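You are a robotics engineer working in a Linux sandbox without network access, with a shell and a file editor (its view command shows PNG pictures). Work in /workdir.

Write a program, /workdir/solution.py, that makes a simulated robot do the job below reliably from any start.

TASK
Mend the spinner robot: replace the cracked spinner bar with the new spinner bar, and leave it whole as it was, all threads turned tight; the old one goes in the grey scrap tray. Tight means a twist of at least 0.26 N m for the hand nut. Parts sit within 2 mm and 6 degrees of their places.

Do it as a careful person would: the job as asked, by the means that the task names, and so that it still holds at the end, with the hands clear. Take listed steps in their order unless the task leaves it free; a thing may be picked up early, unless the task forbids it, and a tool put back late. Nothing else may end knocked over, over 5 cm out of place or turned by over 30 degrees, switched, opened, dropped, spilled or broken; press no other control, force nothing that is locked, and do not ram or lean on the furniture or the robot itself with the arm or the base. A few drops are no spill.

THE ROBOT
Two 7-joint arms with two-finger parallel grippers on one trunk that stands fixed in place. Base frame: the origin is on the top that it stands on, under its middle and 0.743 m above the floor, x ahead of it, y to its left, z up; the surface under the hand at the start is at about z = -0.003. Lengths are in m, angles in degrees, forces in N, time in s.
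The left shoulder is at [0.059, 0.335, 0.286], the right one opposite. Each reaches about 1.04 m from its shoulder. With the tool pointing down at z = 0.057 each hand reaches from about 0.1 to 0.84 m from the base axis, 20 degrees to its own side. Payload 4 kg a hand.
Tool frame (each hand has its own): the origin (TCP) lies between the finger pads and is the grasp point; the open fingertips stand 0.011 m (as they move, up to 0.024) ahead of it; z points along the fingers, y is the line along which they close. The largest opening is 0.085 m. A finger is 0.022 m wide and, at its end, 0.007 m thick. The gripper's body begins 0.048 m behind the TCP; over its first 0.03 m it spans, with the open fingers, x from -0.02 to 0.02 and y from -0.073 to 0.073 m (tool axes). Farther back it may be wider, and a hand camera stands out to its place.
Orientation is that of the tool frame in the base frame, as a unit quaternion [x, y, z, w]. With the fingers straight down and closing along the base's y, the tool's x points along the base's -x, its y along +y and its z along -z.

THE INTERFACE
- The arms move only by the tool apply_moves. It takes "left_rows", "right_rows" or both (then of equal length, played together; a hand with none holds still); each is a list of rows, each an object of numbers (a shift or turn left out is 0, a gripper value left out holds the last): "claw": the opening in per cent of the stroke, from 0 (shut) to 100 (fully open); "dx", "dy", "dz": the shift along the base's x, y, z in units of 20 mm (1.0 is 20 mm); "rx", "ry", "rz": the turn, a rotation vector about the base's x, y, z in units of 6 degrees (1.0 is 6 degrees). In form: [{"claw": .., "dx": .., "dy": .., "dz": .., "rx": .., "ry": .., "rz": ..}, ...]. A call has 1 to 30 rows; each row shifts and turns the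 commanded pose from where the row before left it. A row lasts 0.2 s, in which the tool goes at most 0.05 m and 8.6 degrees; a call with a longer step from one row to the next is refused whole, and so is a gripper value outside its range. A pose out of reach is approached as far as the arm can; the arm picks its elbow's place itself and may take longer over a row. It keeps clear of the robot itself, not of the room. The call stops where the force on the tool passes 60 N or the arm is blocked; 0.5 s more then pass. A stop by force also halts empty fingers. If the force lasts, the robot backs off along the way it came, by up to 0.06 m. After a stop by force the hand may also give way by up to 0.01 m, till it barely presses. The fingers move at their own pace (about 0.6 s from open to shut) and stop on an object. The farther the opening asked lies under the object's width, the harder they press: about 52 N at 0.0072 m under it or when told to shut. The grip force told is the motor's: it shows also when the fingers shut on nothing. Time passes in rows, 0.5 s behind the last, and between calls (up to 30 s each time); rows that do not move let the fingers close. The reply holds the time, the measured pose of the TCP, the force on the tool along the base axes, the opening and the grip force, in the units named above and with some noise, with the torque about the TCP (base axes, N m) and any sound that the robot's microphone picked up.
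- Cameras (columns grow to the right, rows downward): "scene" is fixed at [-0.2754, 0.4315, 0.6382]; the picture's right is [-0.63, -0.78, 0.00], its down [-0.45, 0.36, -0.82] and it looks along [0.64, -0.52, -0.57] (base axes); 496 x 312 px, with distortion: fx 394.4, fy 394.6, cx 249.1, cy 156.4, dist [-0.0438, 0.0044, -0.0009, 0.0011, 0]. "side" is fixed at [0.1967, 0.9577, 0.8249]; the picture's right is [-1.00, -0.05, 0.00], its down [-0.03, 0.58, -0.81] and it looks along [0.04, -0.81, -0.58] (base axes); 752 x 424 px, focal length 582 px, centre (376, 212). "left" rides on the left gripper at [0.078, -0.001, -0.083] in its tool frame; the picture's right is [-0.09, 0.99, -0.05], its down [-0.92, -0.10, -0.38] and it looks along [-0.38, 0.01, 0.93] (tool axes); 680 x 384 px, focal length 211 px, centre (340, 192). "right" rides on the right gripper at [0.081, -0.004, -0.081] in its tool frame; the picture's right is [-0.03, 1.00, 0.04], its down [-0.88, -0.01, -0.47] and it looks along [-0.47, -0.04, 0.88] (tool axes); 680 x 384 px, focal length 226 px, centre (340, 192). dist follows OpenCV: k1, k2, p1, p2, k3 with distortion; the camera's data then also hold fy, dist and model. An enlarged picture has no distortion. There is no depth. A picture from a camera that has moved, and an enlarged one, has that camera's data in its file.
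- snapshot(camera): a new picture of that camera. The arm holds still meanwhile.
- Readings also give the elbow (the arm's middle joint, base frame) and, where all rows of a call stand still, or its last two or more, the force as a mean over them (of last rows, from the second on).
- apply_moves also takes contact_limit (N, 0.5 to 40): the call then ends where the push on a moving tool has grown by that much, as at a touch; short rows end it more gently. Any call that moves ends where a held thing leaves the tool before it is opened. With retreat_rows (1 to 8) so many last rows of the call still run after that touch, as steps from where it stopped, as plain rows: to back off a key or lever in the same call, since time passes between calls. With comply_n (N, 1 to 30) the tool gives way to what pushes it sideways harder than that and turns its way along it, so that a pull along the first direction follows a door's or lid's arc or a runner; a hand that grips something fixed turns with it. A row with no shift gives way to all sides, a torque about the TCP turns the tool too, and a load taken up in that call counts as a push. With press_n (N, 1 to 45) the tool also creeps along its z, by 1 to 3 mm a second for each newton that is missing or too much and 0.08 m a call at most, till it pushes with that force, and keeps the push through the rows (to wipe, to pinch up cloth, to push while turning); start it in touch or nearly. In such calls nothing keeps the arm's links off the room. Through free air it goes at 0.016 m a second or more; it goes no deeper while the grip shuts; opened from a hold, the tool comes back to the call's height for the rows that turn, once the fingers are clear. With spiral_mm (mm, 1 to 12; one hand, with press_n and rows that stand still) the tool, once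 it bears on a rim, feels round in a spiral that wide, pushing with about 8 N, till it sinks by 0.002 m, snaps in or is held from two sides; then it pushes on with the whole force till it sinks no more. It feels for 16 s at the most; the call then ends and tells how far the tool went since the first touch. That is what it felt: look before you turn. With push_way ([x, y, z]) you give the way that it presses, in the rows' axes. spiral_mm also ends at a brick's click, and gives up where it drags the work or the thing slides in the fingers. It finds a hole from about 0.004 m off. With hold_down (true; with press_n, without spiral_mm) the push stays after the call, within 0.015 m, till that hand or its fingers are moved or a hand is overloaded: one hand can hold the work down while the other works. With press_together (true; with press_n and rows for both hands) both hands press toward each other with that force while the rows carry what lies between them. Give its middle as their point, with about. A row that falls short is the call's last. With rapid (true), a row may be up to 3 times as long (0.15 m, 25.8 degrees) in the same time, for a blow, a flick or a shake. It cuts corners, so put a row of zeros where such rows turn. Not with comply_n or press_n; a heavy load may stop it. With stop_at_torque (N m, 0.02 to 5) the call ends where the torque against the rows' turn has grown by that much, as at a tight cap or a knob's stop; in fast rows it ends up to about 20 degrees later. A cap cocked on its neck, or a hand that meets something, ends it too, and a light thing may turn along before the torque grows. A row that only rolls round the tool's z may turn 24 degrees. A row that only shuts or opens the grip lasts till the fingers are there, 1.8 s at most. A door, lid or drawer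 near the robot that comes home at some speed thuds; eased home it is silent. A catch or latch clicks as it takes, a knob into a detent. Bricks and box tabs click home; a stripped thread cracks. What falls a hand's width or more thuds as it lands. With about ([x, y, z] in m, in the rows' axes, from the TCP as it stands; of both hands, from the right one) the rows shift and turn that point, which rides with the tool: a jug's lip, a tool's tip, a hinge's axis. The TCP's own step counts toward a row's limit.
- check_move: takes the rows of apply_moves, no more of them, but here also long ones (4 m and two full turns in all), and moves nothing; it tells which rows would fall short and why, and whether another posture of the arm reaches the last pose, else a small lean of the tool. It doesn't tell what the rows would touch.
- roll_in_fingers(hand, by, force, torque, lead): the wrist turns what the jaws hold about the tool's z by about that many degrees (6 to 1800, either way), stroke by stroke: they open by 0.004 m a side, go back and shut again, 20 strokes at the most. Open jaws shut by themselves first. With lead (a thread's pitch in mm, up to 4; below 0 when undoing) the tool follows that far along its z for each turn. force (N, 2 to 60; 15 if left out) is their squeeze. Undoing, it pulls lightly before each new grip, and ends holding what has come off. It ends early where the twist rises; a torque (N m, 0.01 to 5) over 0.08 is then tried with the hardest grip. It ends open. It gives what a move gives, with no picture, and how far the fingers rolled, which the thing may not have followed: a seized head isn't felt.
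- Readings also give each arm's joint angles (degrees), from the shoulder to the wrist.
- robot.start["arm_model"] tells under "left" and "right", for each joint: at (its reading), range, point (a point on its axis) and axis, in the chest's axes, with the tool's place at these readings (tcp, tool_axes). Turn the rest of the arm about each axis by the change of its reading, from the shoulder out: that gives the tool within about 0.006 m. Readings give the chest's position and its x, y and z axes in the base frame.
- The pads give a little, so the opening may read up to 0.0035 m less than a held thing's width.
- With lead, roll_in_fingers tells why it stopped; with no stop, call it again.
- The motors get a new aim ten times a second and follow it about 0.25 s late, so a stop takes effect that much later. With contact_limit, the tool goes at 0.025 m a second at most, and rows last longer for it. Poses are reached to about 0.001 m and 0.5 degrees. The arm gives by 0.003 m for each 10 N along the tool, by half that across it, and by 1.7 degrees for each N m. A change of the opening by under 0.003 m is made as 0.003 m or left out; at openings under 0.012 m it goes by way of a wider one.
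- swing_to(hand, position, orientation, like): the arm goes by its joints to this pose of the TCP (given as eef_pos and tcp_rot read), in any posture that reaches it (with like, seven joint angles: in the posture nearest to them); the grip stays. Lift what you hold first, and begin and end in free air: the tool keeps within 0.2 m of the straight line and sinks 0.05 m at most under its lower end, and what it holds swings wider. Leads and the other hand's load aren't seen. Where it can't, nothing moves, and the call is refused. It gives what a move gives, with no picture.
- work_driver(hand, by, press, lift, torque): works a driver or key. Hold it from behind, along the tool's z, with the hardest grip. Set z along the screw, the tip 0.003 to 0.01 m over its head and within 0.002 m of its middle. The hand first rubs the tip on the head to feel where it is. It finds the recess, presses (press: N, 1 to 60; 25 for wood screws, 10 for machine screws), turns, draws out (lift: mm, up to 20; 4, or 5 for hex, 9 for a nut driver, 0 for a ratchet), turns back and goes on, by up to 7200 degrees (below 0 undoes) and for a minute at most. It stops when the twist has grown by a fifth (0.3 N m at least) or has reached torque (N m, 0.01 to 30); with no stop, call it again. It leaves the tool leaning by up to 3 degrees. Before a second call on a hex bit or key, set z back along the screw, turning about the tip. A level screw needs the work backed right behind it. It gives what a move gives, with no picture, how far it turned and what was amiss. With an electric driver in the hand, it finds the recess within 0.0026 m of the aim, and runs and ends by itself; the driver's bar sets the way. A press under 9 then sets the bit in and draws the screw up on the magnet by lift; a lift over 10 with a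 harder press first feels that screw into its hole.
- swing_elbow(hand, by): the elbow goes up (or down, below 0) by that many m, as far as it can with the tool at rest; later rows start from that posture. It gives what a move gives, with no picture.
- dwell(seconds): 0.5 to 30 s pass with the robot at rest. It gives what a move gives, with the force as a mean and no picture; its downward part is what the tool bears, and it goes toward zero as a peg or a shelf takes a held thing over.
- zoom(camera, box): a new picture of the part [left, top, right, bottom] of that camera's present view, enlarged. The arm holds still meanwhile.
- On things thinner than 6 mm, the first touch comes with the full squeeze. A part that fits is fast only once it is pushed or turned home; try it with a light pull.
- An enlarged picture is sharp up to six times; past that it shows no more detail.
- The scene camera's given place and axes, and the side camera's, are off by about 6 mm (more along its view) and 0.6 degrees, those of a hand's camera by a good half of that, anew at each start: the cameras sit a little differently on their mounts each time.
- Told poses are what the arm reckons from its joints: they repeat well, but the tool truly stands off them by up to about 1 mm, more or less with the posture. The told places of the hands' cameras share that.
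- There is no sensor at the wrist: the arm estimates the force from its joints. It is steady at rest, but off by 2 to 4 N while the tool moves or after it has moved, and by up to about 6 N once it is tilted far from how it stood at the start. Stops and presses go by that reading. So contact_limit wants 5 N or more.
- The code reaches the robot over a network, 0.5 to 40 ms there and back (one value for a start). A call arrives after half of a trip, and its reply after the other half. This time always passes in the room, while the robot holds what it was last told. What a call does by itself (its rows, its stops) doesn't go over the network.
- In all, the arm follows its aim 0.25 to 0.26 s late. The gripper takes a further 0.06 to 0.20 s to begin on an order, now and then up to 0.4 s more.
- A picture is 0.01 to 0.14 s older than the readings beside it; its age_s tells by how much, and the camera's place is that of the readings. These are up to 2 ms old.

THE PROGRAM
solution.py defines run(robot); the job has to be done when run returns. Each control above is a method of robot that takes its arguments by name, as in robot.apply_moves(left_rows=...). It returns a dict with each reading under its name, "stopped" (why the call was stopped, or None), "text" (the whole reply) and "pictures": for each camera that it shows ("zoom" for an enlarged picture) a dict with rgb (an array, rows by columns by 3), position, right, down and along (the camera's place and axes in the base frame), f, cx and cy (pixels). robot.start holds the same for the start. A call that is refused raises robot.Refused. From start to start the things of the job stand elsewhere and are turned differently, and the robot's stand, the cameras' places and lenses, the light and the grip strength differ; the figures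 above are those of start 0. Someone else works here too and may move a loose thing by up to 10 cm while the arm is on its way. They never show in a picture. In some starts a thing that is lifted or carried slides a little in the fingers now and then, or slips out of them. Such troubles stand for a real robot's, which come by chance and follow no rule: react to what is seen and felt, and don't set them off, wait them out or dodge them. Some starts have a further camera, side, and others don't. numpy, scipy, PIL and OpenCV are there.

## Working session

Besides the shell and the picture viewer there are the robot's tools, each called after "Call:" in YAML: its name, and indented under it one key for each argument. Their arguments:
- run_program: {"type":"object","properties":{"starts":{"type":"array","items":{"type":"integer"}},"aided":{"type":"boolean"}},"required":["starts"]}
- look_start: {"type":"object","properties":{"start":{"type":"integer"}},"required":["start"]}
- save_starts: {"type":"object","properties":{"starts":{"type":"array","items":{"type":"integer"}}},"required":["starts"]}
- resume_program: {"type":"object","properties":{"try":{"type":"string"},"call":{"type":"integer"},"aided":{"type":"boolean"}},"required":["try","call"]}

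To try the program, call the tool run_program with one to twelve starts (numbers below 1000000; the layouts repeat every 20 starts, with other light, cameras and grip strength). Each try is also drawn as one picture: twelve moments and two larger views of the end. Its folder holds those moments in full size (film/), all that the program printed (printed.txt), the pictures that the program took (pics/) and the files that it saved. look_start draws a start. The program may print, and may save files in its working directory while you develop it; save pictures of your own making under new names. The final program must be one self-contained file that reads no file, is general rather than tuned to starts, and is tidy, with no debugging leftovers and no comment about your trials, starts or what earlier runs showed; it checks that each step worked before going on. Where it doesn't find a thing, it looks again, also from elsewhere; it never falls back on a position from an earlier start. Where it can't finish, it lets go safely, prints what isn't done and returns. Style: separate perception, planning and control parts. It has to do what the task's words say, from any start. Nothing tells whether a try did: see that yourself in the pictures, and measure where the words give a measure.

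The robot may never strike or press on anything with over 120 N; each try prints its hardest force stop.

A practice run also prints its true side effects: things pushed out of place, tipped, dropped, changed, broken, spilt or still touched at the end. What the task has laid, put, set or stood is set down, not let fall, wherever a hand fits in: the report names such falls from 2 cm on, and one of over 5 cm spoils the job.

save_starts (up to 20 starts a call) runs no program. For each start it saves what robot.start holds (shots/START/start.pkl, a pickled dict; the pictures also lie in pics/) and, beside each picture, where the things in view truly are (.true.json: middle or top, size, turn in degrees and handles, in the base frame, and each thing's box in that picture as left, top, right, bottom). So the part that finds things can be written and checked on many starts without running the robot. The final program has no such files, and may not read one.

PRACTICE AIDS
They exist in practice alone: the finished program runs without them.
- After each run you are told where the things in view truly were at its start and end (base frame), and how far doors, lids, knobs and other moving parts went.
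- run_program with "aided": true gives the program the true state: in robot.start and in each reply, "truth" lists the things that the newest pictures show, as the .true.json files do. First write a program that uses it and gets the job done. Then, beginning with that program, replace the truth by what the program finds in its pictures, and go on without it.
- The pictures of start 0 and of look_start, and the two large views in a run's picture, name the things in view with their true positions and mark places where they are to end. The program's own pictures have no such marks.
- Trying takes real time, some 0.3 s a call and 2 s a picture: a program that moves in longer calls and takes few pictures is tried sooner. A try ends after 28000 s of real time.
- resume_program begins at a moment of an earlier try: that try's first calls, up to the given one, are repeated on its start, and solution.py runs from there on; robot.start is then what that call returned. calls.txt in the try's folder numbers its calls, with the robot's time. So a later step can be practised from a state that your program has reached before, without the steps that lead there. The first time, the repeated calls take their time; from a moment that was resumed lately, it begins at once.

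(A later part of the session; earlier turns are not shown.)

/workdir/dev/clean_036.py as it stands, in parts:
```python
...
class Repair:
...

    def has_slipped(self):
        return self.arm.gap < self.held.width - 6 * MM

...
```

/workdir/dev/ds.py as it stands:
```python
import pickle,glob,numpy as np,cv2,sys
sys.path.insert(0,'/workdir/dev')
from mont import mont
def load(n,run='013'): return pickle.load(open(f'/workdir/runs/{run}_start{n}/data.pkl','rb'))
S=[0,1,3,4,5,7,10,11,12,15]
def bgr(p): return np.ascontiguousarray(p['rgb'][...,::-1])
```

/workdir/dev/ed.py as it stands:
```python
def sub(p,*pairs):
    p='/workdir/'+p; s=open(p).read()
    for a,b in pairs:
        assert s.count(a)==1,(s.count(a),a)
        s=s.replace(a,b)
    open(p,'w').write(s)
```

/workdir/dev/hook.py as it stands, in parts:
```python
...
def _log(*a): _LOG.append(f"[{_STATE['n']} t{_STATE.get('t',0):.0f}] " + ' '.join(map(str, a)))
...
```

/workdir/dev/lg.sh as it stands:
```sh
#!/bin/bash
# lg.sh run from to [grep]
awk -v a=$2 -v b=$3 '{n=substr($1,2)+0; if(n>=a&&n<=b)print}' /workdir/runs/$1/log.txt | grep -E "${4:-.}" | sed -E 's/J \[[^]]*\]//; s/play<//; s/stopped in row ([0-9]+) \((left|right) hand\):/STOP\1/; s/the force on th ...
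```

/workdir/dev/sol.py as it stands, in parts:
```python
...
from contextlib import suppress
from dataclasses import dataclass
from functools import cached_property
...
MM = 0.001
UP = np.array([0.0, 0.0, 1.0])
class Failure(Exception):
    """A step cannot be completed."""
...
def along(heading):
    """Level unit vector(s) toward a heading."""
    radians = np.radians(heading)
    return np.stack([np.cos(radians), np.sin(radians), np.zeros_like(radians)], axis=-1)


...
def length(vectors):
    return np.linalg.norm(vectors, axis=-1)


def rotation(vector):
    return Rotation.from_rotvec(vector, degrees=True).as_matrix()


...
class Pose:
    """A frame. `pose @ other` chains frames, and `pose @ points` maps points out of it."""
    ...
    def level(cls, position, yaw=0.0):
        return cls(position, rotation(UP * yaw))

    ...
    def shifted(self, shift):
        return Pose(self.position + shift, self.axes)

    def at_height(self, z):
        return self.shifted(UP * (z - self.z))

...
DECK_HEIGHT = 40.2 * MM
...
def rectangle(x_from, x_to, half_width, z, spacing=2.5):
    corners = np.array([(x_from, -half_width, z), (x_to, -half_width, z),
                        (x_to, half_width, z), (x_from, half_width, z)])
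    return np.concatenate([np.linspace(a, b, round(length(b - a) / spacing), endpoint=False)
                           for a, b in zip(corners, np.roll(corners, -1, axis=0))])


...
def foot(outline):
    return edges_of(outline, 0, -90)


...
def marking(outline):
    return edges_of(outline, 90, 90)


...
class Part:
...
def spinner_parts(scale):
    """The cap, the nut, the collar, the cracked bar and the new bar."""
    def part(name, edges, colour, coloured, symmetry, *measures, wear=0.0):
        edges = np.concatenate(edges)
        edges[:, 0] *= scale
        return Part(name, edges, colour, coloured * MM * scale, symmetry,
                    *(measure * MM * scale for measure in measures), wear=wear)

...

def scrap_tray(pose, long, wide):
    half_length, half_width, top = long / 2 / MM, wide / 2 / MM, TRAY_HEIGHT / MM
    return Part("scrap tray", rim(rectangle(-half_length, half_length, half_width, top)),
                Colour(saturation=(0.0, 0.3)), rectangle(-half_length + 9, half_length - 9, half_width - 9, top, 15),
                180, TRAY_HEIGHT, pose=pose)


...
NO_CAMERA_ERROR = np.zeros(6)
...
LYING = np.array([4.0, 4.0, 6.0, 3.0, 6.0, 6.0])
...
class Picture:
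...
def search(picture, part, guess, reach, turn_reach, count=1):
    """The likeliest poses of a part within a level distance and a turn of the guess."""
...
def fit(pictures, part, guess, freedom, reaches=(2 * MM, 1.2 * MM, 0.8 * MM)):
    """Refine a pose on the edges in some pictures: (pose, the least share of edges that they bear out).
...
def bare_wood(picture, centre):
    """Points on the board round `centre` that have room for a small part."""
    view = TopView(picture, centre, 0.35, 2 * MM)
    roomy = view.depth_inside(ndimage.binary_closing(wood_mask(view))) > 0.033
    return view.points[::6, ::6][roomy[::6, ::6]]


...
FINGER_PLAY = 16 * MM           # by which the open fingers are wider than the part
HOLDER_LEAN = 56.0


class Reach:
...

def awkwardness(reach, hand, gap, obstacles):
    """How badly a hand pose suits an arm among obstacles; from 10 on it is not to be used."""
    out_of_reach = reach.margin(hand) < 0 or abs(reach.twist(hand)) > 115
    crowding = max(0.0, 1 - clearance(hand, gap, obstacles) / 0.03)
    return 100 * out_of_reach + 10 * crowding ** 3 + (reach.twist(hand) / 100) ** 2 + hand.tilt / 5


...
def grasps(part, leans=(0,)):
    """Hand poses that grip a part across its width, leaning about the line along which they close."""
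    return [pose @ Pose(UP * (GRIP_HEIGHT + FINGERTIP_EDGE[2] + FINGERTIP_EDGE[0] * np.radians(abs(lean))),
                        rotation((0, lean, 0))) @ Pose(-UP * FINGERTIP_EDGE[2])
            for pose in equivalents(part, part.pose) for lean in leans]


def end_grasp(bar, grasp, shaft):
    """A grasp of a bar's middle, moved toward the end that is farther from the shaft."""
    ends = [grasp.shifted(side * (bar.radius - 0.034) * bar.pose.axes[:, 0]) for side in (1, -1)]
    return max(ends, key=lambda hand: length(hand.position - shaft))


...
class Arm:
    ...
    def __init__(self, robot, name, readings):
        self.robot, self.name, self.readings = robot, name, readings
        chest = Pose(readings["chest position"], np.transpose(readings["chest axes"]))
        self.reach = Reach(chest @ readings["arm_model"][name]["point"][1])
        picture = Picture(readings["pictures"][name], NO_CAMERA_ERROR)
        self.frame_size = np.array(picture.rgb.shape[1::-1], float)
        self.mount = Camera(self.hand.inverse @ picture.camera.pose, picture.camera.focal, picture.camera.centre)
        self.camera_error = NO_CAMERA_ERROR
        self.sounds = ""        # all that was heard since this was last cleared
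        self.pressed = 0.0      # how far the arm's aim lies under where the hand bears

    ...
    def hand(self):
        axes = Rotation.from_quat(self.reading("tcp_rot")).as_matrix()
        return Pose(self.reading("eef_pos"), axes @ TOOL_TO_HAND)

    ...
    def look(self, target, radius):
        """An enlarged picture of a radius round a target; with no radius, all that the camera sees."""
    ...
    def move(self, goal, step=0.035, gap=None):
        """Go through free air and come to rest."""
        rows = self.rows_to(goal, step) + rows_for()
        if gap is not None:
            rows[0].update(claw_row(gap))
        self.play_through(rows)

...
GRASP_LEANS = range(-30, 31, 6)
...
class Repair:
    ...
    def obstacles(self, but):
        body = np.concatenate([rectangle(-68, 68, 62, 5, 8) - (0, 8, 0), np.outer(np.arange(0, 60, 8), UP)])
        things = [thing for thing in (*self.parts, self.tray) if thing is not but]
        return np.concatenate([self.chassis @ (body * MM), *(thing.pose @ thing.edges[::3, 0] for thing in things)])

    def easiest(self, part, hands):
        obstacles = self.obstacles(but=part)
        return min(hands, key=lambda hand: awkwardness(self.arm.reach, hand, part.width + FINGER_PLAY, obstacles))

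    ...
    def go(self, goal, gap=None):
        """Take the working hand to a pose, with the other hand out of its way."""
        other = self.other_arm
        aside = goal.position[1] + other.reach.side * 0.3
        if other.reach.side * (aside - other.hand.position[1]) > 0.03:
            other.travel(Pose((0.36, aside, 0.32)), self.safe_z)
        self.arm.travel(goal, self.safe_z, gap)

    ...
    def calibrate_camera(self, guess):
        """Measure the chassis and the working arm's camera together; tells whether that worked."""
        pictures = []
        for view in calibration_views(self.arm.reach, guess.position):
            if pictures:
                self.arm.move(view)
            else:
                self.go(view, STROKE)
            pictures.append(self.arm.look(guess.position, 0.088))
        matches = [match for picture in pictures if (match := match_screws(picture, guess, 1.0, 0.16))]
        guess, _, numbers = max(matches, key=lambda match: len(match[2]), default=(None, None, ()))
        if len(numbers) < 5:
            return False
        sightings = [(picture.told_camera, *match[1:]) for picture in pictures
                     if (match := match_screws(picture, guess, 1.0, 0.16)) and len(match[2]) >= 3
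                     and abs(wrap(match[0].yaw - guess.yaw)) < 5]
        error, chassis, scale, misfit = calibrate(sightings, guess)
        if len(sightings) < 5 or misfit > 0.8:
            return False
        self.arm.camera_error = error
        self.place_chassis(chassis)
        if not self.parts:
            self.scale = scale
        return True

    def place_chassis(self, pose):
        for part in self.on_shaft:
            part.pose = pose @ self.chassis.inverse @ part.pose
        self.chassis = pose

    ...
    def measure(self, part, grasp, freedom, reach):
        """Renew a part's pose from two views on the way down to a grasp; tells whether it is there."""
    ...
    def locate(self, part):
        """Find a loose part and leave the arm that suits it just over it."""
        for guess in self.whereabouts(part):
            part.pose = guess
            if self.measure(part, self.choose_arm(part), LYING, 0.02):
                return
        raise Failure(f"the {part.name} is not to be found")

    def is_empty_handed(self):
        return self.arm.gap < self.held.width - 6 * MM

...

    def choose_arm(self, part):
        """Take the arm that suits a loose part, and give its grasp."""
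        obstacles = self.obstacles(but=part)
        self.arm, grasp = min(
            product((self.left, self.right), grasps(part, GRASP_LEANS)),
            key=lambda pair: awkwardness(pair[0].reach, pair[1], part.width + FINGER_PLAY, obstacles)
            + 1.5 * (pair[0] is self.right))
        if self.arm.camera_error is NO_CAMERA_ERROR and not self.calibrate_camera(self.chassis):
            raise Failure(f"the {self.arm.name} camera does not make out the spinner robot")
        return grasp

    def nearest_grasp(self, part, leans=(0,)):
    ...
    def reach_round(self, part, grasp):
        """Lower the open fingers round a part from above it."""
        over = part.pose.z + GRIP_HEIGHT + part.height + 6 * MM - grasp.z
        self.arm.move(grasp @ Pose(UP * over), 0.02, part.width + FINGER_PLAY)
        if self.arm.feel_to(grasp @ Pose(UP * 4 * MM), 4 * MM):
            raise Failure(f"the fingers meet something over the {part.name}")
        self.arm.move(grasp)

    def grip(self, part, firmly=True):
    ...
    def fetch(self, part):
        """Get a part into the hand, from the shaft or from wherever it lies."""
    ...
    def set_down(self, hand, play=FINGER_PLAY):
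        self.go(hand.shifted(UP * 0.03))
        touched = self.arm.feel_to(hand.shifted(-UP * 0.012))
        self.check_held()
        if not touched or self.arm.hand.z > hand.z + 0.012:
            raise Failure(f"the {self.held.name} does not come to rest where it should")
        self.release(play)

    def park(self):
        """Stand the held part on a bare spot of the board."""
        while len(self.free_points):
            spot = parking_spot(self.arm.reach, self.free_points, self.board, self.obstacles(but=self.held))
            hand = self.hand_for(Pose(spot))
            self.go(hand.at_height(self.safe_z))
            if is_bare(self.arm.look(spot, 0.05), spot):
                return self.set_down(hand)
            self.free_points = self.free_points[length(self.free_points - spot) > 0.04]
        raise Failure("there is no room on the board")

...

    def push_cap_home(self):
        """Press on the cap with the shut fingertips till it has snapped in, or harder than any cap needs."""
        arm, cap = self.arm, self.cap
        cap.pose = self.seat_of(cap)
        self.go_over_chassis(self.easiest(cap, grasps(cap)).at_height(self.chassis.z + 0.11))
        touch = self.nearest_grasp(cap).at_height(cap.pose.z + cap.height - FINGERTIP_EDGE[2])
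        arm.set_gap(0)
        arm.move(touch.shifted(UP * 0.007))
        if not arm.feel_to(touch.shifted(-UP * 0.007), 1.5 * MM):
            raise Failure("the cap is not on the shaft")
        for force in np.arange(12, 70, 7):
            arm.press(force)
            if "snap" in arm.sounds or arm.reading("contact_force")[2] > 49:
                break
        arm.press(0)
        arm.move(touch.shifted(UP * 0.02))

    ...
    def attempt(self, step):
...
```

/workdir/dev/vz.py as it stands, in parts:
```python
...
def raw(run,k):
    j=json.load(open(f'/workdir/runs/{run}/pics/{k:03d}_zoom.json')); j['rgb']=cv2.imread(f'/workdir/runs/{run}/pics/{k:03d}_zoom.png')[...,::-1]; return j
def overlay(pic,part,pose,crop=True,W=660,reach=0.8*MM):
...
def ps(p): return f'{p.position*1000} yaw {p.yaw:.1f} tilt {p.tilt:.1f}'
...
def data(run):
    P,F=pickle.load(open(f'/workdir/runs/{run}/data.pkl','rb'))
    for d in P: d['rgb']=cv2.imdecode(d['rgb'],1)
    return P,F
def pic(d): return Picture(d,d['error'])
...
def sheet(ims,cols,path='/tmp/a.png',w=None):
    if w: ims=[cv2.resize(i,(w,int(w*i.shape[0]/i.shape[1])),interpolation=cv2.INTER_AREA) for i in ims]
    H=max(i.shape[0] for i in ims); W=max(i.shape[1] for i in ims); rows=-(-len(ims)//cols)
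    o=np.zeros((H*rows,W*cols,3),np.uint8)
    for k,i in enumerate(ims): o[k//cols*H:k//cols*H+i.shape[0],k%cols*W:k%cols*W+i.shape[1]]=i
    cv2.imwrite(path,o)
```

```bash
cd /workdir && python3 - <<'E'
import sys; sys.path.insert(0,'dev')
from ed import sub
sub('src/10_geometry.py',('from dataclasses import dataclass','from dataclasses import dataclass, replace'))
sub('src/20_models.py',('''def scrap_tray(pose, long, wide):''','''def toppled(cap):
    """The cap as it lies on its side, with its top toward x."""
    radius, foot_x, shoulder_x = cap.width / 2, -0.3 * cap.height, 0.48 * cap.height
    rings = cap.edges @ rotation((0, 90, 0)).T
    rings[:, 0] += (foot_x, 0, radius)
    outline = marking(rectangle(foot_x / MM, shoulder_x / MM, radius / MM, radius / MM, 0.5))
    flanks = outline[abs(outline[:, 1, 0]) > 0.5]
    return replace(cap, edges=np.concatenate([rings, flanks]), symmetry=360)


def scrap_tray(pose, long, wide):'''))
sub('src/40_planning.py',('HOLDER_LEAN = 56.0\n','HOLDER_LEAN = 56.0\nTIPPING_LEAN = 31.0\n'),
('def awkwardness(reach, hand, gap, obstacles):','def awkwardness(reach, hand, gap, obstacles, wanted_lean=0.0):'),
('+ hand.tilt / 5','+ abs(hand.tilt - wanted_lean) / 5'),
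('''def end_grasp(''','''def either_way_round(hands):
    return [hand @ Pose.level((0, 0, 0), turn) for hand in hands for turn in (0, 180)]


def end_grasp('''))
sub('src/50_control.py',('''        self.camera_error = NO_CAMERA_ERROR
''','''        self.camera_error = NO_CAMERA_ERROR
        self.deck_z = None      # the height of the chassis' deck as this arm measures it
'''))
sub('src/60_job.py',
('        self.arm.camera_error = error\n','        self.arm.camera_error, self.arm.deck_z = error, chassis.z\n'),
('''            if self.measure(part, self.choose_arm(part), LYING, 0.02):
                return
''','''            if self.measure(part, self.choose_arm(part, grasps(part, GRASP_LEANS)), LYING, 0.02):
                return
            if part is self.cap and (grasp := self.sight_toppled_cap()):
                self.stand_up_cap(grasp)
                raise Failure("the cap lay on its side")
'''),
('''    def has_slipped''' if False else '''    def is_empty_handed(self):''','''    def sight_toppled_cap(self):
        """The grasp for the cap if it lies on its side under the camera, else None.

        It leans toward the cap's top, wherever there is room and reach for that.
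        """
        cap, lying = self.cap, toppled(self.cap)
        for guess in search(self.arm.look(cap.pose.position, 0.035), lying, cap.pose, 0.02, 180):
            lying.pose = guess
            grasp = self.choose_arm(cap, either_way_round(grasps(lying, (0, TIPPING_LEAN))), TIPPING_LEAN)
            if self.measure(lying, self.easiest(cap, either_way_round(grasps(lying, GRASP_LEANS))), LYING, 0.02):
                cap.pose = lying.pose
                return lying.pose @ guess.inverse @ grasp
        return None

    def is_empty_handed(self):'''),
('''    def choose_arm(self, part):
        """Take the arm that suits a loose part, and give its grasp."""''','''    def choose_arm(self, part, hands, wanted_lean=0.0):
        """Take the arm that best suits one of a loose part's grasps, and give that grasp."""'''),
('''grasps(part, GRASP_LEANS)),
            key=lambda pair: awkwardness(pair[0].reach, pair[1], part.width + FINGER_PLAY, obstacles)''','''hands),
            key=lambda pair: awkwardness(pair[0].reach, pair[1], part.width + FINGER_PLAY, obstacles, wanted_lean)'''),
('''camera does not make out the spinner robot")
''','''camera does not make out the spinner robot")
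        self.place_chassis(self.chassis.at_height(self.arm.deck_z))
'''),
('''            self.go(hand.at_height(self.safe_z))
            if is_bare''','''            self.go(Pose.level(spot, hand.yaw).at_height(self.safe_z))
            if is_bare'''),
('''    def push_cap_home(self):''','''    def stand_up_cap(self, grasp):
        """Take the toppled cap and park it with the hand leaning the other way, from where it falls on its foot."""
        self.go(grasp.shifted(UP * 0.06))
        self.reach_round(self.cap, grasp)
        self.grip(self.cap)
        self.in_hand = Pose.level((0, 0, 0), 180) @ self.in_hand
        self.arm.move(self.arm.hand.shifted(UP * 0.02), 0.01)
        self.park()

    def push_cap_home(self):'''))
E
cat > dev/x9.py <<'E'


class _Stop(Exception): pass
_run2=run
def run(robot):
    rng=np.random.default_rng(int(abs(robot.start['left_eef_pos'][1])*1e4))
    def remove_nut(s):
        """topple"""
        for n in range(4):
            s.fetch(s.cap); s.park(); s.locate(s.cap); a=s.arm
            g=s.easiest(s.cap,grasps(s.cap,(-31,31))); s.go(g.shifted(UP*0.06)); s.reach_round(s.cap,g); s.grip(s.cap)
            s.in_hand=Pose.level((0,0,0),180)@s.in_hand; ob=s.obstacles(s.cap)
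            for _ in range(2000):
                p=s.board+along(rng.uniform(0,360))*rng.uniform(0.08,0.17)
                h=Pose.level(p,rng.uniform(0,360))@s.in_hand.inverse
                if p[0]<s.free_points[:,0].max()+0.01 and length((ob-p)[:,:2]).min()>0.02 and length((p-s.tray.pose.position)[:2])>0.1 and awkwardness(a.reach,h,0.034,ob,31)<5: break
            s.set_down(h); print('TOPPLED',p,round(h.yaw)); _log('TOPPLED',p)
            a.move(a.hand.at_height(s.safe_z)); s.cap.pose=Pose(p+(0.02,0.02,0.14))
            if not s.attempt(s.remove_cap): break
            print('ok')
        raise _Stop
    Repair.remove_nut=remove_nut
    with suppress(_Stop): _run2(robot)
E
dev/build.sh dev/hook.py dev/x9.py; awk 'length>120' dev/sol.py
cat > /tmp/t.py <<'E'
import sys,glob,time; sys.path.insert(0,'/workdir/dev')
from vz import *
cap=spinner_parts(0.99)[0]; L=toppled(cap); ims=[]
def test(p,g):
    t=time.time(); f=search(p,L,g,0.02,180)[0]; t=time.time()-t; q,s=fit([p],L,f,LYING); u=fit([p],cap,search(p,cap,g,0.02,30)[0],LYING)[1]; print(ps(q),'lying %.2f upright %.2f  %.1fs'%(s,u,t)); ims.append(overlay(p,L,q,W=300))
for k in (90,111):
    test(Picture(raw('038_start1347',k),NO_CAMERA_ERROR),Pose((0.347,0.27,0.0075)))
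P,F=data('037_start1036')
for d in P:
    if d['n'] in(74,77): test(pic(d),Pose((0.358,0.211,0.002)))
sheet(ims,4)
E
python3 /tmp/t.py
```

```text
[340.01 269.35   6.93] yaw 30.5 tilt 1.3 lying 0.96 upright 0.30  0.3s
[339.88 269.33   6.97] yaw 30.5 tilt 1.2 lying 0.99 upright 0.33  0.3s
[360.55 212.56   3.31] yaw -144.0 tilt 4.0 lying 0.53 upright 0.95  0.3s
[360.38 214.01   3.72] yaw -124.8 tilt 2.3 lying 0.61 upright 0.99  0.3s
```

View /tmp/a.png

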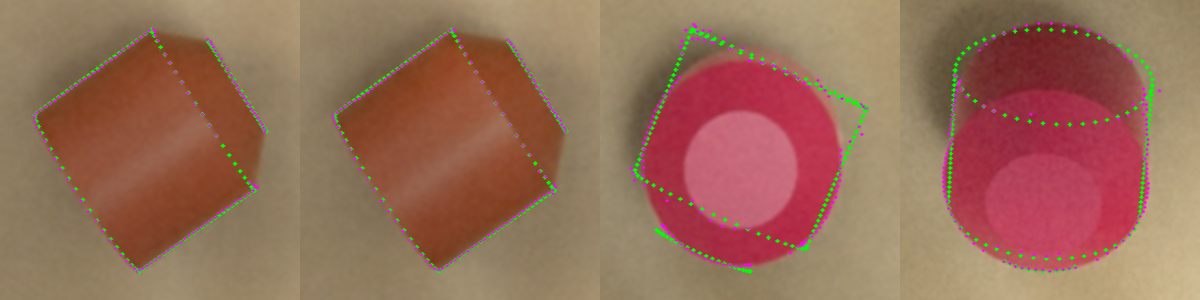

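Call:
run_program:
  starts: [0,3,5,7,10]
  aided: true

```text
start 0: the program ran to its end; ended at 596 s after 427 calls; force stops 0; side effects: none; picture: runs/039_start0/film.png
truly, at the start (base frame, m): spinner robot middle [0.357, 0.003, 0.055], turned -48.0 degrees; new spinner bar middle [0.223, 0.175, 0.011], turned -124.0 degrees; clamp collar middle [0.361, 0.006, 0.073], turned -48.0 degrees; hand nut middle [0.361, 0.006, 0.086], turned -48.0 degrees; shaft cap middle [0.361, 0.006, 0.104], turned -48.0 degrees; cracked spinner bar middle [0.361, 0.006, 0.063], turned -48.0 degrees; grey scrap tray top [0.362, -0.211, 0.009], turned 73.0 degrees; scrap tray middle [0.362, -0.211, 0.018], turned 73.0 degrees; spinner robot leaflet middle [0.614, -0.001, 0.129], turned -88.0 degrees; spinner work board middle [0.345, -0.017, 0.001], turned -95.0 degrees; grease tin middle [0.637, -0.481, 0.014], turned -69.0 degrees
truly, at the end (base frame, m): spinner robot middle [0.357, 0.004, 0.055], turned -48.0 degrees; new spinner bar middle [0.223, 0.176, 0.011], turned -124.0 degrees; clamp collar middle [0.361, 0.007, 0.073], turned -48.0 degrees; hand nut middle [0.361, 0.007, 0.086], turned -48.0 degrees; shaft cap middle [0.44, 0.086, 0.014], turned 120.0 degrees; cracked spinner bar middle [0.361, 0.007, 0.063], turned -48.0 degrees; grey scrap tray top [0.363, -0.211, 0.009], turned 73.0 degrees; spinner robot leaflet middle [0.636, -0.002, 0.129], turned -92.0 degrees; spinner work board middle [0.345, -0.016, 0.001], turned -95.0 degrees; scrap tray middle [0.363, -0.211, 0.018], turned 73.0 degrees; grease tin middle [0.637, -0.481, 0.014], turned -69.0 degrees
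TOPPLED [ 0.3 -0.1  0. ] 137
Trying to pull off the cap: the cap does not come to rest where it should.
ok
TOPPLED [ 0.2 -0.   0. ] 166
Trying to pull off the cap: the cap is no longer where it was.
Trying to pull off the cap: the cap lay on its side.
Trying to pull off the cap: the cap does not come to rest where it should.
ok
Trying to topple: the cap lay on its side.
Trying to topple: the cap lay on its side.
Trying to topple: the cap lay on its side.
Trying to topple: the cap lay on its side.
Trying to topple: the cap lay on its side.
Trying to topple: the cap lay on its side.
Not done: topple; lift off the collar; put the cracked bar in the scrap tray; fit the new bar; put the collar back; put the hand nut back; turn the hand nut tight; see that the hand nut is down; push the cap home.

start 3: the program ran to its end; ended at 623 s after 429 calls; force stops 0; side effects: none; picture: runs/039_start3/film.png
truly, at the start (base frame, m): spinner robot middle [0.308, -0.055, 0.058], turned -69.0 degrees; new spinner bar middle [0.291, 0.209, 0.016], turned -3.0 degrees; clamp collar middle [0.313, -0.053, 0.077], turned -69.0 degrees; hand nut middle [0.313, -0.053, 0.09], turned -69.0 degrees; shaft cap middle [0.313, -0.053, 0.109], turned -69.0 degrees; cracked spinner bar middle [0.313, -0.053, 0.067], turned -69.0 degrees; grey scrap tray top [0.368, -0.281, 0.012], turned -96.0 degrees; scrap tray middle [0.368, -0.281, 0.022], turned -96.0 degrees; spinner robot leaflet middle [0.585, -0.099, 0.132], turned -93.0 degrees; grease tin middle [0.57, -0.551, 0.018], turned -131.0 degrees; spinner work board middle [0.311, -0.062, 0.004], turned -92.0 degrees
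truly, at the end (base frame, m): spinner robot middle [0.308, -0.054, 0.058], turned -69.0 degrees; new spinner bar middle [0.291, 0.209, 0.016], turned -3.0 degrees; clamp collar middle [0.312, -0.052, 0.077], turned -69.0 degrees; hand nut middle [0.312, -0.052, 0.09], turned -69.0 degrees; shaft cap middle [0.405, 0.018, 0.017], turned 120.0 degrees; cracked spinner bar middle [0.312, -0.052, 0.067], turned -69.0 degrees; grey scrap tray top [0.368, -0.28, 0.012], turned -96.0 degrees; spinner work board middle [0.311, -0.062, 0.004], turned -92.0 degrees; spinner robot leaflet middle [0.594, -0.099, 0.132], turned -94.0 degrees; scrap tray middle [0.368, -0.28, 0.022], turned -96.0 degrees; grease tin middle [0.57, -0.551, 0.018], turned -131.0 degrees; insulating tape roll middle [0.645, 0.372, 0.009], turned -52.0 degrees; battery charger middle [0.496, -0.735, 0.017], turned -96.0 degrees
TOPPLED [0.2 0.  0. ] -168
Trying to pull off the cap: the cap does not come to rest where it should.
ok
TOPPLED [ 0.2 -0.   0. ] 179
Trying to pull off the cap: the cap lay on its side.
ok
TOPPLED [0.4 0.1 0. ] -21
Trying to pull off the cap: the fingers meet something over the cap.
Trying to pull off the cap: the cap lay on its side.
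ok
TOPPLED [ 0.2 -0.1  0. ] -177
Trying to pull off the cap: the cap lay on its side.
ok

start 5: the program ran to its end; ended at 1240 s after 869 calls; force stops 0; side effects: none; picture: runs/039_start5/film.png
truly, at the start (base frame, m): spinner robot middle [0.264, 0.0, 0.054], turned -78.0 degrees; new spinner bar middle [0.183, 0.199, 0.012], turned 58.0 degrees; clamp collar middle [0.269, 0.001, 0.072], turned -78.0 degrees; hand nut middle [0.269, 0.001, 0.085], turned -78.0 degrees; shaft cap middle [0.269, 0.001, 0.103], turned -78.0 degrees; cracked spinner bar middle [0.269, 0.001, 0.062], turned -78.0 degrees; grey scrap tray top [0.353, -0.214, 0.008], turned 101.0 degrees; scrap tray middle [0.353, -0.214, 0.017], turned 101.0 degrees; spinner robot leaflet middle [0.578, 0.006, 0.128], turned -91.0 degrees; grease tin middle [0.648, -0.453, 0.014], turned -30.0 degrees; spinner work board middle [0.303, -0.009, 0.0], turned -88.0 degrees; insulating tape roll middle [0.604, 0.478, 0.005], turned -117.0 degrees
truly, at the end (base frame, m): spinner robot middle [0.263, 0.002, 0.054], turned -78.0 degrees; new spinner bar middle [0.181, 0.201, 0.012], turned 58.0 degrees; clamp collar middle [0.268, 0.003, 0.072], turned -78.0 degrees; hand nut middle [0.268, 0.003, 0.085], turned -78.0 degrees; shaft cap middle [0.386, -0.001, 0.013], turned -122.0 degrees; cracked spinner bar middle [0.268, 0.003, 0.062], turned -78.0 degrees; grey scrap tray top [0.352, -0.213, 0.008], turned 101.0 degrees; spinner robot leaflet middle [0.596, -0.001, 0.128], turned -87.0 degrees; spinner work board middle [0.301, -0.008, 0.0], turned -87.0 degrees; scrap tray middle [0.352, -0.213, 0.017], turned 101.0 degrees; grease tin middle [0.648, -0.453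, 0.014], turned -30.0 degrees
TOPPLED [0.2 0.  0. ] -165
Trying to pull off the cap: the cap lay on its side.
Trying to pull off the cap: the cap lay on its side.
ok
TOPPLED [0.4 0.1 0. ] -78
Trying to pull off the cap: the cap lay on its side.
ok
Trying to topple: the cap does not come to rest where it should.
Trying to topple: the cap lay on its side.
Trying to topple: the cap does not come to rest where it should.
Trying to topple: the cap lay on its side.
TOPPLED [ 0.4 -0.   0. ] 155
Trying to pull off the cap: the cap lay on its side.
ok
TOPPLED [ 0.1 -0.   0. ] -125
Trying to pull off the cap: the cap lay on its side.
ok
TOPPLED [0.3 0.1 0. ] 23
Trying to pull off the cap: the cap is no longer where it was.
Trying to pull off the cap: the cap is no longer where it was.
Trying to pull off the cap: the cap is no longer where it was.
Trying to pull off the cap: the cap is no longer where it was.
Trying to pull off the cap: the cap is no longer where it was.
Trying to pull off the cap: the cap lay on its side.

start 7: the program ran to its end; ended at 921 s after 648 calls; force stops 0; side effects: none; picture: runs/039_start7/film.png
truly, at the start (base frame, m): spinner robot middle [0.355, 0.142, 0.057], turned -92.0 degrees; new spinner bar middle [0.364, 0.377, 0.015], turned 178.0 degrees; clamp collar middle [0.36, 0.141, 0.075], turned -92.0 degrees; hand nut middle [0.36, 0.141, 0.088], turned -92.0 degrees; shaft cap middle [0.36, 0.141, 0.106], turned -92.0 degrees; cracked spinner bar middle [0.36, 0.141, 0.065], turned -92.0 degrees; grey scrap tray top [0.352, -0.11, 0.012], turned 83.0 degrees; spinner robot leaflet middle [0.6, 0.025, 0.131], turned -89.0 degrees; scrap tray middle [0.352, -0.11, 0.021], turned 83.0 degrees; spinner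 work board middle [0.32, 0.114, 0.003], turned -97.0 degrees; insulating tape roll middle [0.673, 0.486, 0.008], turned -43.0 degrees
truly, at the end (base frame, m): spinner robot middle [0.355, 0.144, 0.057], turned -90.0 degrees; new spinner bar middle [0.364, 0.377, 0.015], turned 178.0 degrees; clamp collar middle [0.359, 0.144, 0.075], turned -90.0 degrees; hand nut middle [0.359, 0.144, 0.088], turned -90.0 degrees; shaft cap middle [0.405, 0.272, 0.016], turned 156.0 degrees; cracked spinner bar middle [0.359, 0.144, 0.065], turned -90.0 degrees; grey scrap tray top [0.352, -0.109, 0.012], turned 83.0 degrees; spinner work board middle [0.32, 0.114, 0.003], turned -97.0 degrees; spinner robot leaflet middle [0.618, 0.018, 0.131], turned -92.0 degrees; scrap tray middle [0.352, -0.109, 0.021], turned 83.0 degrees; insulating tape roll middle [0.673, 0.486, 0.008], turned -43.0 degrees; masking tape roll middle [0.599, 0.628, 0.01], turned -132.0 degrees; grease tin middle [0.619, -0.442, 0.016], turned -77.0 degrees
Trying to topple: the cap does not come to rest where it should.
Trying to topple: the cap lay on its side.
TOPPLED [0.3 0.  0. ] -145
Trying to pull off the cap: the cap lay on its side.
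ok
Trying to topple: the cap does not come to rest where it should.
Trying to topple: the cap lay on its side.
TOPPLED [0.2 0.1 0. ] -130
Trying to pull off the cap: the cap lay on its side.
ok
TOPPLED [0.3 0.  0. ] -141
Trying to pull off the cap: the cap lay on its side.
ok
TOPPLED [0.4 0.3 0. ] 51
Trying to pull off the cap: the cap lay on its side.
ok
TOPPLED [0.4 0.3 0. ] 25
Trying to pull off the cap: the cap lay on its side.
ok

start 10: the program ran to its end; ended at 877 s after 616 calls; force stops 0; side effects: none; picture: runs/039_start10/film.png
truly, at the start (base frame, m): spinner robot middle [0.383, 0.224, 0.049], turned -107.0 degrees; new spinner bar middle [0.265, 0.25, 0.009], turned -91.0 degrees; clamp collar middle [0.387, 0.223, 0.066], turned -107.0 degrees; hand nut middle [0.387, 0.223, 0.079], turned -107.0 degrees; shaft cap middle [0.387, 0.223, 0.096], turned -107.0 degrees; cracked spinner bar middle [0.387, 0.223, 0.057], turned -107.0 degrees; grey scrap tray top [0.396, -0.042, 0.006], turned 78.0 degrees; scrap tray middle [0.396, -0.042, 0.015], turned 78.0 degrees; spinner robot leaflet middle [0.592, 0.14, 0.126], turned -91.0 degrees; spinner work board middle [0.348, 0.144, -0.002], turned -90.0 degrees; masking tape roll middle [0.589, 0.701, 0.005], turned -142.0 degrees
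truly, at the end (base frame, m): spinner robot middle [0.383, 0.226, 0.049], turned -106.0 degrees; new spinner bar middle [0.266, 0.25, 0.009], turned -91.0 degrees; clamp collar middle [0.388, 0.225, 0.066], turned -106.0 degrees; hand nut middle [0.388, 0.225, 0.079], turned -106.0 degrees; shaft cap middle [0.41, 0.353, 0.01], turned -120.0 degrees; cracked spinner bar middle [0.388, 0.225, 0.057], turned -106.0 degrees; grey scrap tray top [0.396, -0.042, 0.006], turned 78.0 degrees; spinner work board middle [0.349, 0.144, -0.002], turned -90.0 degrees; spinner robot leaflet middle [0.603, 0.139, 0.126], turned -89.0 degrees; scrap tray middle [0.396, -0.042, 0.015], turned 78.0 degrees; insulating tape roll middle [0.673, 0.636, 0.003], turned -82.0 degrees; masking tape roll middle [0.589, 0.701, 0.005], turned -142.0 degrees; grease tin middle [0.647, -0.368, 0.01], turned -53.0 degrees
TOPPLED [0.3 0.1 0. ] -51
Trying to pull off the cap: the cap lay on its side.
ok
TOPPLED [0.4 0.3 0. ] 48
Trying to pull off the cap: the cap lay on its side.
ok
Trying to topple: the cap is no longer where it was.
TOPPLED [0.3 0.4 0. ] -13
Trying to pull off the cap: the cap lay on its side.
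ok
TOPPLED [0.4 0.1 0. ] -106
Trying to pull off the cap: the cap lay on its side.
ok
TOPPLED [0.3 0.1 0. ] -140
Trying to pull off the cap: the cap lay on its side.
ok
TOPPLED [0.3 0.1 0. ] -145
Trying to pull off the cap: the cap lay on its side.
ok
```

```bash
cd /workdir; f(){ grep -E "$2" runs/$1/log.txt | sed -E 's/J \[[^]]*\]//; s/play<//; s/Tz [-0-9.]+//; s/(<[a-z_]+)<[a-z_<]+/\1/; s/ +/ /g' | cut -c1-125; }; f 039_start0 "TOPPLED|EXC|grip<|release<set|come to rest" | tail -22; echo; f 039_start5 "TOPPLED|EXC|grip<|release<set|fit measure<" | tail -26
```

```text
[199 t307] l grip<stand_up_cap [188.9 -14.7 75.9] y-170.3 l[ 6.5 -38.3] F [-1.4, 2.2, 0.2] gap 0.0 
[199 t307] EXC remove_cap Failure('the cap is no longer where it was')
[215 t324] l grip<stand_up_cap [199.8 -12. 21.3] y-169.8 l[-0.6 1.7] F [-1.2, 4.4, 8.3] gap 0.0172 
[223 t341] l release<set_down [442.4 88.4 30. ] y30.1 l[ 0.1 -0.1] F [-0.7, 1.2, -0.2] gap 0.0335 
[224 t342] EXC remove_cap Failure('the cap lay on its side')
[240 t364] l grip<stand_up_cap [449. 92.8 32.2] y-163.8 l[-7.3 25.8] F [-0.8, 0.9, 1.1] gap 0.0172 
[249 t380] EXC remove_cap Failure('the cap does not come to rest where it should')
[260 t397] l release<set_down [455.7 87.5 40. ] y0.0 l[-0.2 28.5] F [1.7, 0.5, 1.2] gap 0.0332 
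[275 t412] l grip<stand_up_cap [449.7 87.4 30.1] y0.2 l[-0.7 -1.1] F [-0.2, 2.0, 0.7] gap 0.0172 
[283 t424] l release<set_down [441.9 88.1 29.9] y30.3 l[0.1 0.1] F [-0.4, -0.8, 0.5] gap 0.034 
[300 t443] l grip<stand_up_cap [441.2 87.3 29.9] y30.6 l[-0.2 0.7] F [-1.2, 2.3, 0.7] gap 0.0172 
[307 t453] l release<set_down [444.2 88.2 30. ] y30.2 l[-0.1 -0.1] F [-0.6, 0.6, 1.5] gap 0.034 
[324 t472] l grip<stand_up_cap [445.2 88.5 30.2] y30.5 l[-0.7 0.4] F [-0.9, 1.3, 0.9] gap 0.0172 
[331 t482] l release<set_down [442.7 87.7 30.2] y30.4 l[-0.1 -0.1] F [-1.0, 0.6, 0.6] gap 0.034 
[348 t501] l grip<stand_up_cap [443.5 87.8 30.5] y30.9 l[-0.5 0.8] F [-1.3, 1.1, 0.9] gap 0.0172 
[355 t511] l release<set_down [443.8 87.9 30.4] y30.5 l[-0.3 -0.6] F [-1.3, 2.4, 0.0] gap 0.034 
[368 t526] l grip<fetch [441.2 86.2 33.6] y30.3 l[-1.9 -0. ] F [-0.5, 0.2, 0.4] gap 0.0172 
[375 t536] l release<set_down [443.2 88.4 33.5] y30.2 l[ 0.1 -0.4] F [-1.0, 1.3, 1.6] gap 0.0332 
[390 t550] l grip<stand_up_cap [447.5 90.6 30.8] y30.9 l[-0.6 0.5] F [-0.5, 3.2, 2.0] gap 0.0172 
[397 t560] l release<set_down [442.7 87.4 31. ] y30.3 l[ 0.6 -0.4] F [0.0, 1.5, 1.0] gap 0.034 
[414 t578] l grip<stand_up_cap [443. 87.4 30.1] y30.4 l[-0.2 0.6] F [-0.5, 1.9, 1.3] gap 0.0172 
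[421 t588] l release<set_down [442.6 87.9 30.2] y29.8 l[ 0.1 -0.1] F [-0.8, 2.1, 1.0] gap 0.034 

[757 t1093] fit measure<locate cap [354.5 142.5 6.6] y70.8 l[-4.1 1.2] sup 0.40
[760 t1095] fit measure<sight_toppled_cap cap [355.2 143.9 1.3] y62.3 l[-9.9 4. ] sup 0.65
[763 t1098] fit measure<sight_toppled_cap cap [355.2 143.9 0.4] y62.6 l[-10.8 4.5] sup 0.40
[769 t1108] fit measure<locate cap [354.8 144.7 5.5] y0.1 l[ 2.8 -0.6] sup 0.54
[772 t1110] fit measure<locate cap [355. 145.1 3.6] y0.1 l[ 3.8 -1.3] sup 0.44
[777 t1119] fit measure<sight_toppled_cap cap [356.4 144.2 2.9] y66.9 l[0.1 0.1] sup 0.60
[780 t1121] fit measure<sight_toppled_cap cap [356.1 143.5 4.4] y69.7 l[-4.4 2. ] sup 0.60
[788 t1133] r grip<stand_up_cap [359.1 153. 93. ] y72.6 l[-28.9 10.9] F [0.2, -1.2, 0.4] gap 0.0 
[788 t1133] EXC remove_cap Failure('the cap is no longer where it was')
[795 t1144] fit measure<locate cap [354.9 144.3 6.6] y69.6 l[ 1.8 -0.5] sup 0.52
[798 t1146] fit measure<locate cap [354.8 145.5 5. ] y69.8 l[ 5.5 -0.7] sup 0.46
[802 t1150] fit measure<sight_toppled_cap cap [355.4 144.2 1.5] y64.5 l[-6.8 3.6] sup 0.62
[805 t1152] fit measure<sight_toppled_cap cap [355.5 144.2 -1.6] y63.5 l[-9.7 4.6] sup 0.46
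[811 t1162] fit measure<locate cap [355. 144.8 6.2] y0.1 l[ 3.3 -0.8] sup 0.55
[814 t1165] fit measure<locate cap [354.5 145.6 3.4] y0.1 l[5.6 0.7] sup 0.45
[819 t1173] fit measure<sight_toppled_cap cap [356.2 144.4 2.2] y65.9 l[0.4 0.1] sup 0.62
[822 t1176] fit measure<sight_toppled_cap cap [355.8 143.7 4.6] y68.7 l[-4.4 3.4] sup 0.57
[830 t1187] r grip<stand_up_cap [358.7 151.4 96.7] y72.1 l[-28.6 12.2] F [0.7, -2.6, -0.3] gap 0.0 
[830 t1187] EXC remove_cap Failure('the cap is no longer where it was')
[837 t1198] fit measure<locate cap [354.4 144.1 6.8] y68.7 l[1.4 1.4] sup 0.52
[840 t1200] fit measure<locate cap [354.8 145.7 5. ] y68.6 l[ 6.4 -0.5] sup 0.45
[844 t1203] fit measure<sight_toppled_cap cap [354.8 144.6 2. ] y63.1 l[-6.2 4.7] sup 0.59
[847 t1206] fit measure<sight_toppled_cap cap [355.1 144.9 2.8] y62.1 l[-3. 3.4] sup 0.50
[855 t1217] l grip<stand_up_cap [363.3 157.2 29.8] y-117.8 l[-30.5 17.6] F [-0.2, -0.5, 3.1] gap 0.0173 
[865 t1234] l release<set_down [397.2 -8.3 31.7] y-30.9 l[15.7 26.8] F [-1.2, 1.4, 1.4] gap 0.0333 
[866 t1235] EXC remove_cap Failure('the cap lay on its side')
```

```bash
cd /workdir && W=400 dev/lg.sh 039_start5 783 787 | sed -E 's/(<[a-z_]+)<[a-z_<]+/\1/' | cut -c1-120; grep -E "^\[(787) " runs/039_start5/log.txt | grep -oE "J \[.*"; grep -E "^\[(198) " runs/039_start0/log.txt | grep -oE "J \[.*"; python3 - <<'E'
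import sys; sys.path.insert(0,'/workdir/dev')
from vz import *
P,F=data('039_start5'); ims=[]
for f in F:
    d=P[f['pics'][-1]]
    if d['n'] in (760,763,777,780): ims.append(overlay(pic(d),toppled(spinner_parts(d['scale'])[0]),Pose(*f['pose']),W=300))
sheet(ims,4)
import pickle; s=pickle.load(open(sorted(__import__('glob').glob('shots/*/start.pkl'))[0],'rb')); print(s['arm_model']['left']['range'])
for r in ('0','3','5','7','10'):
    P,F=data('039_start'+r); d=[d for d in P if 'locate_tray' in d['who']][0]; b=Pose(*d['chassis'])@(-UP*DECK_HEIGHT); print(r,bare_wood(pic(d),b)[:,0].max(), sorted(round(float(f['support']),2) for f in F if 'measure<sight_top' in f['who'] and len(f['pics'])==2)[:12])
E
```

```text
[783 t1126] r play_through<move [360.8 154.4 168.4] y77.7 l[-24.8 9.2] F [-0.2, -1.9, -0.4] Tz 0.2 gap 0.0851 
[784 t1127] r play_through<move [359.7 153.2 150.8] y75.7 l[-26.4 9.6] F [-0.3, -0.9, -0.5] Tz 0.22 gap 0.0851 
[785 t1129] r play_through<move [359.8 154.3 132.8] y74.8 l[-27.2 10.2] F [0.1, -1.5, -0.9] Tz 0.38 gap 0.0336 
[786 t1131] r feel_to<reach_round [359.1 153.4 104.9] y73.6 l[-28.5 10.5] F [0.0, -1.4, -0.4] Tz 0.41 gap 0.0336 
[787 t1132] r play_through<move [359.3 153.3 93.6] y73.1 l[-28.9 10.6] F [-0.1, -1.4, 0.3] Tz 0.37 gap 0.0336 
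J [-120  -77 -173   16    0  117   17]  
J [ 57  69 -72 118  79 104   2]  
[[-175.0, 175.0], [-126.0, 126.0], [-175.0, 175.0], [2.0, 145.0], [-175.0, 175.0], [-117.0, 117.0], [-175.0, 175.0]]
0 0.45520132892027165 [0.52, 0.59, 0.63, 0.85, 0.88, 0.89, 0.89, 0.9, 0.91, 0.92]
3 0.4073454404716722 [0.9, 0.92, 0.95, 0.95, 0.96]
5 0.38626389217081375 [0.4, 0.44, 0.46, 0.48, 0.5, 0.54, 0.54, 0.56, 0.57, 0.6, 0.71, 0.78]
7 0.4410955988734248 [0.87, 0.93, 0.97, 0.97, 0.97, 0.97, 0.99]
10 0.43333657612377047 [0.35, 0.86, 0.92, 0.93, 0.95, 0.97, 0.98]
```

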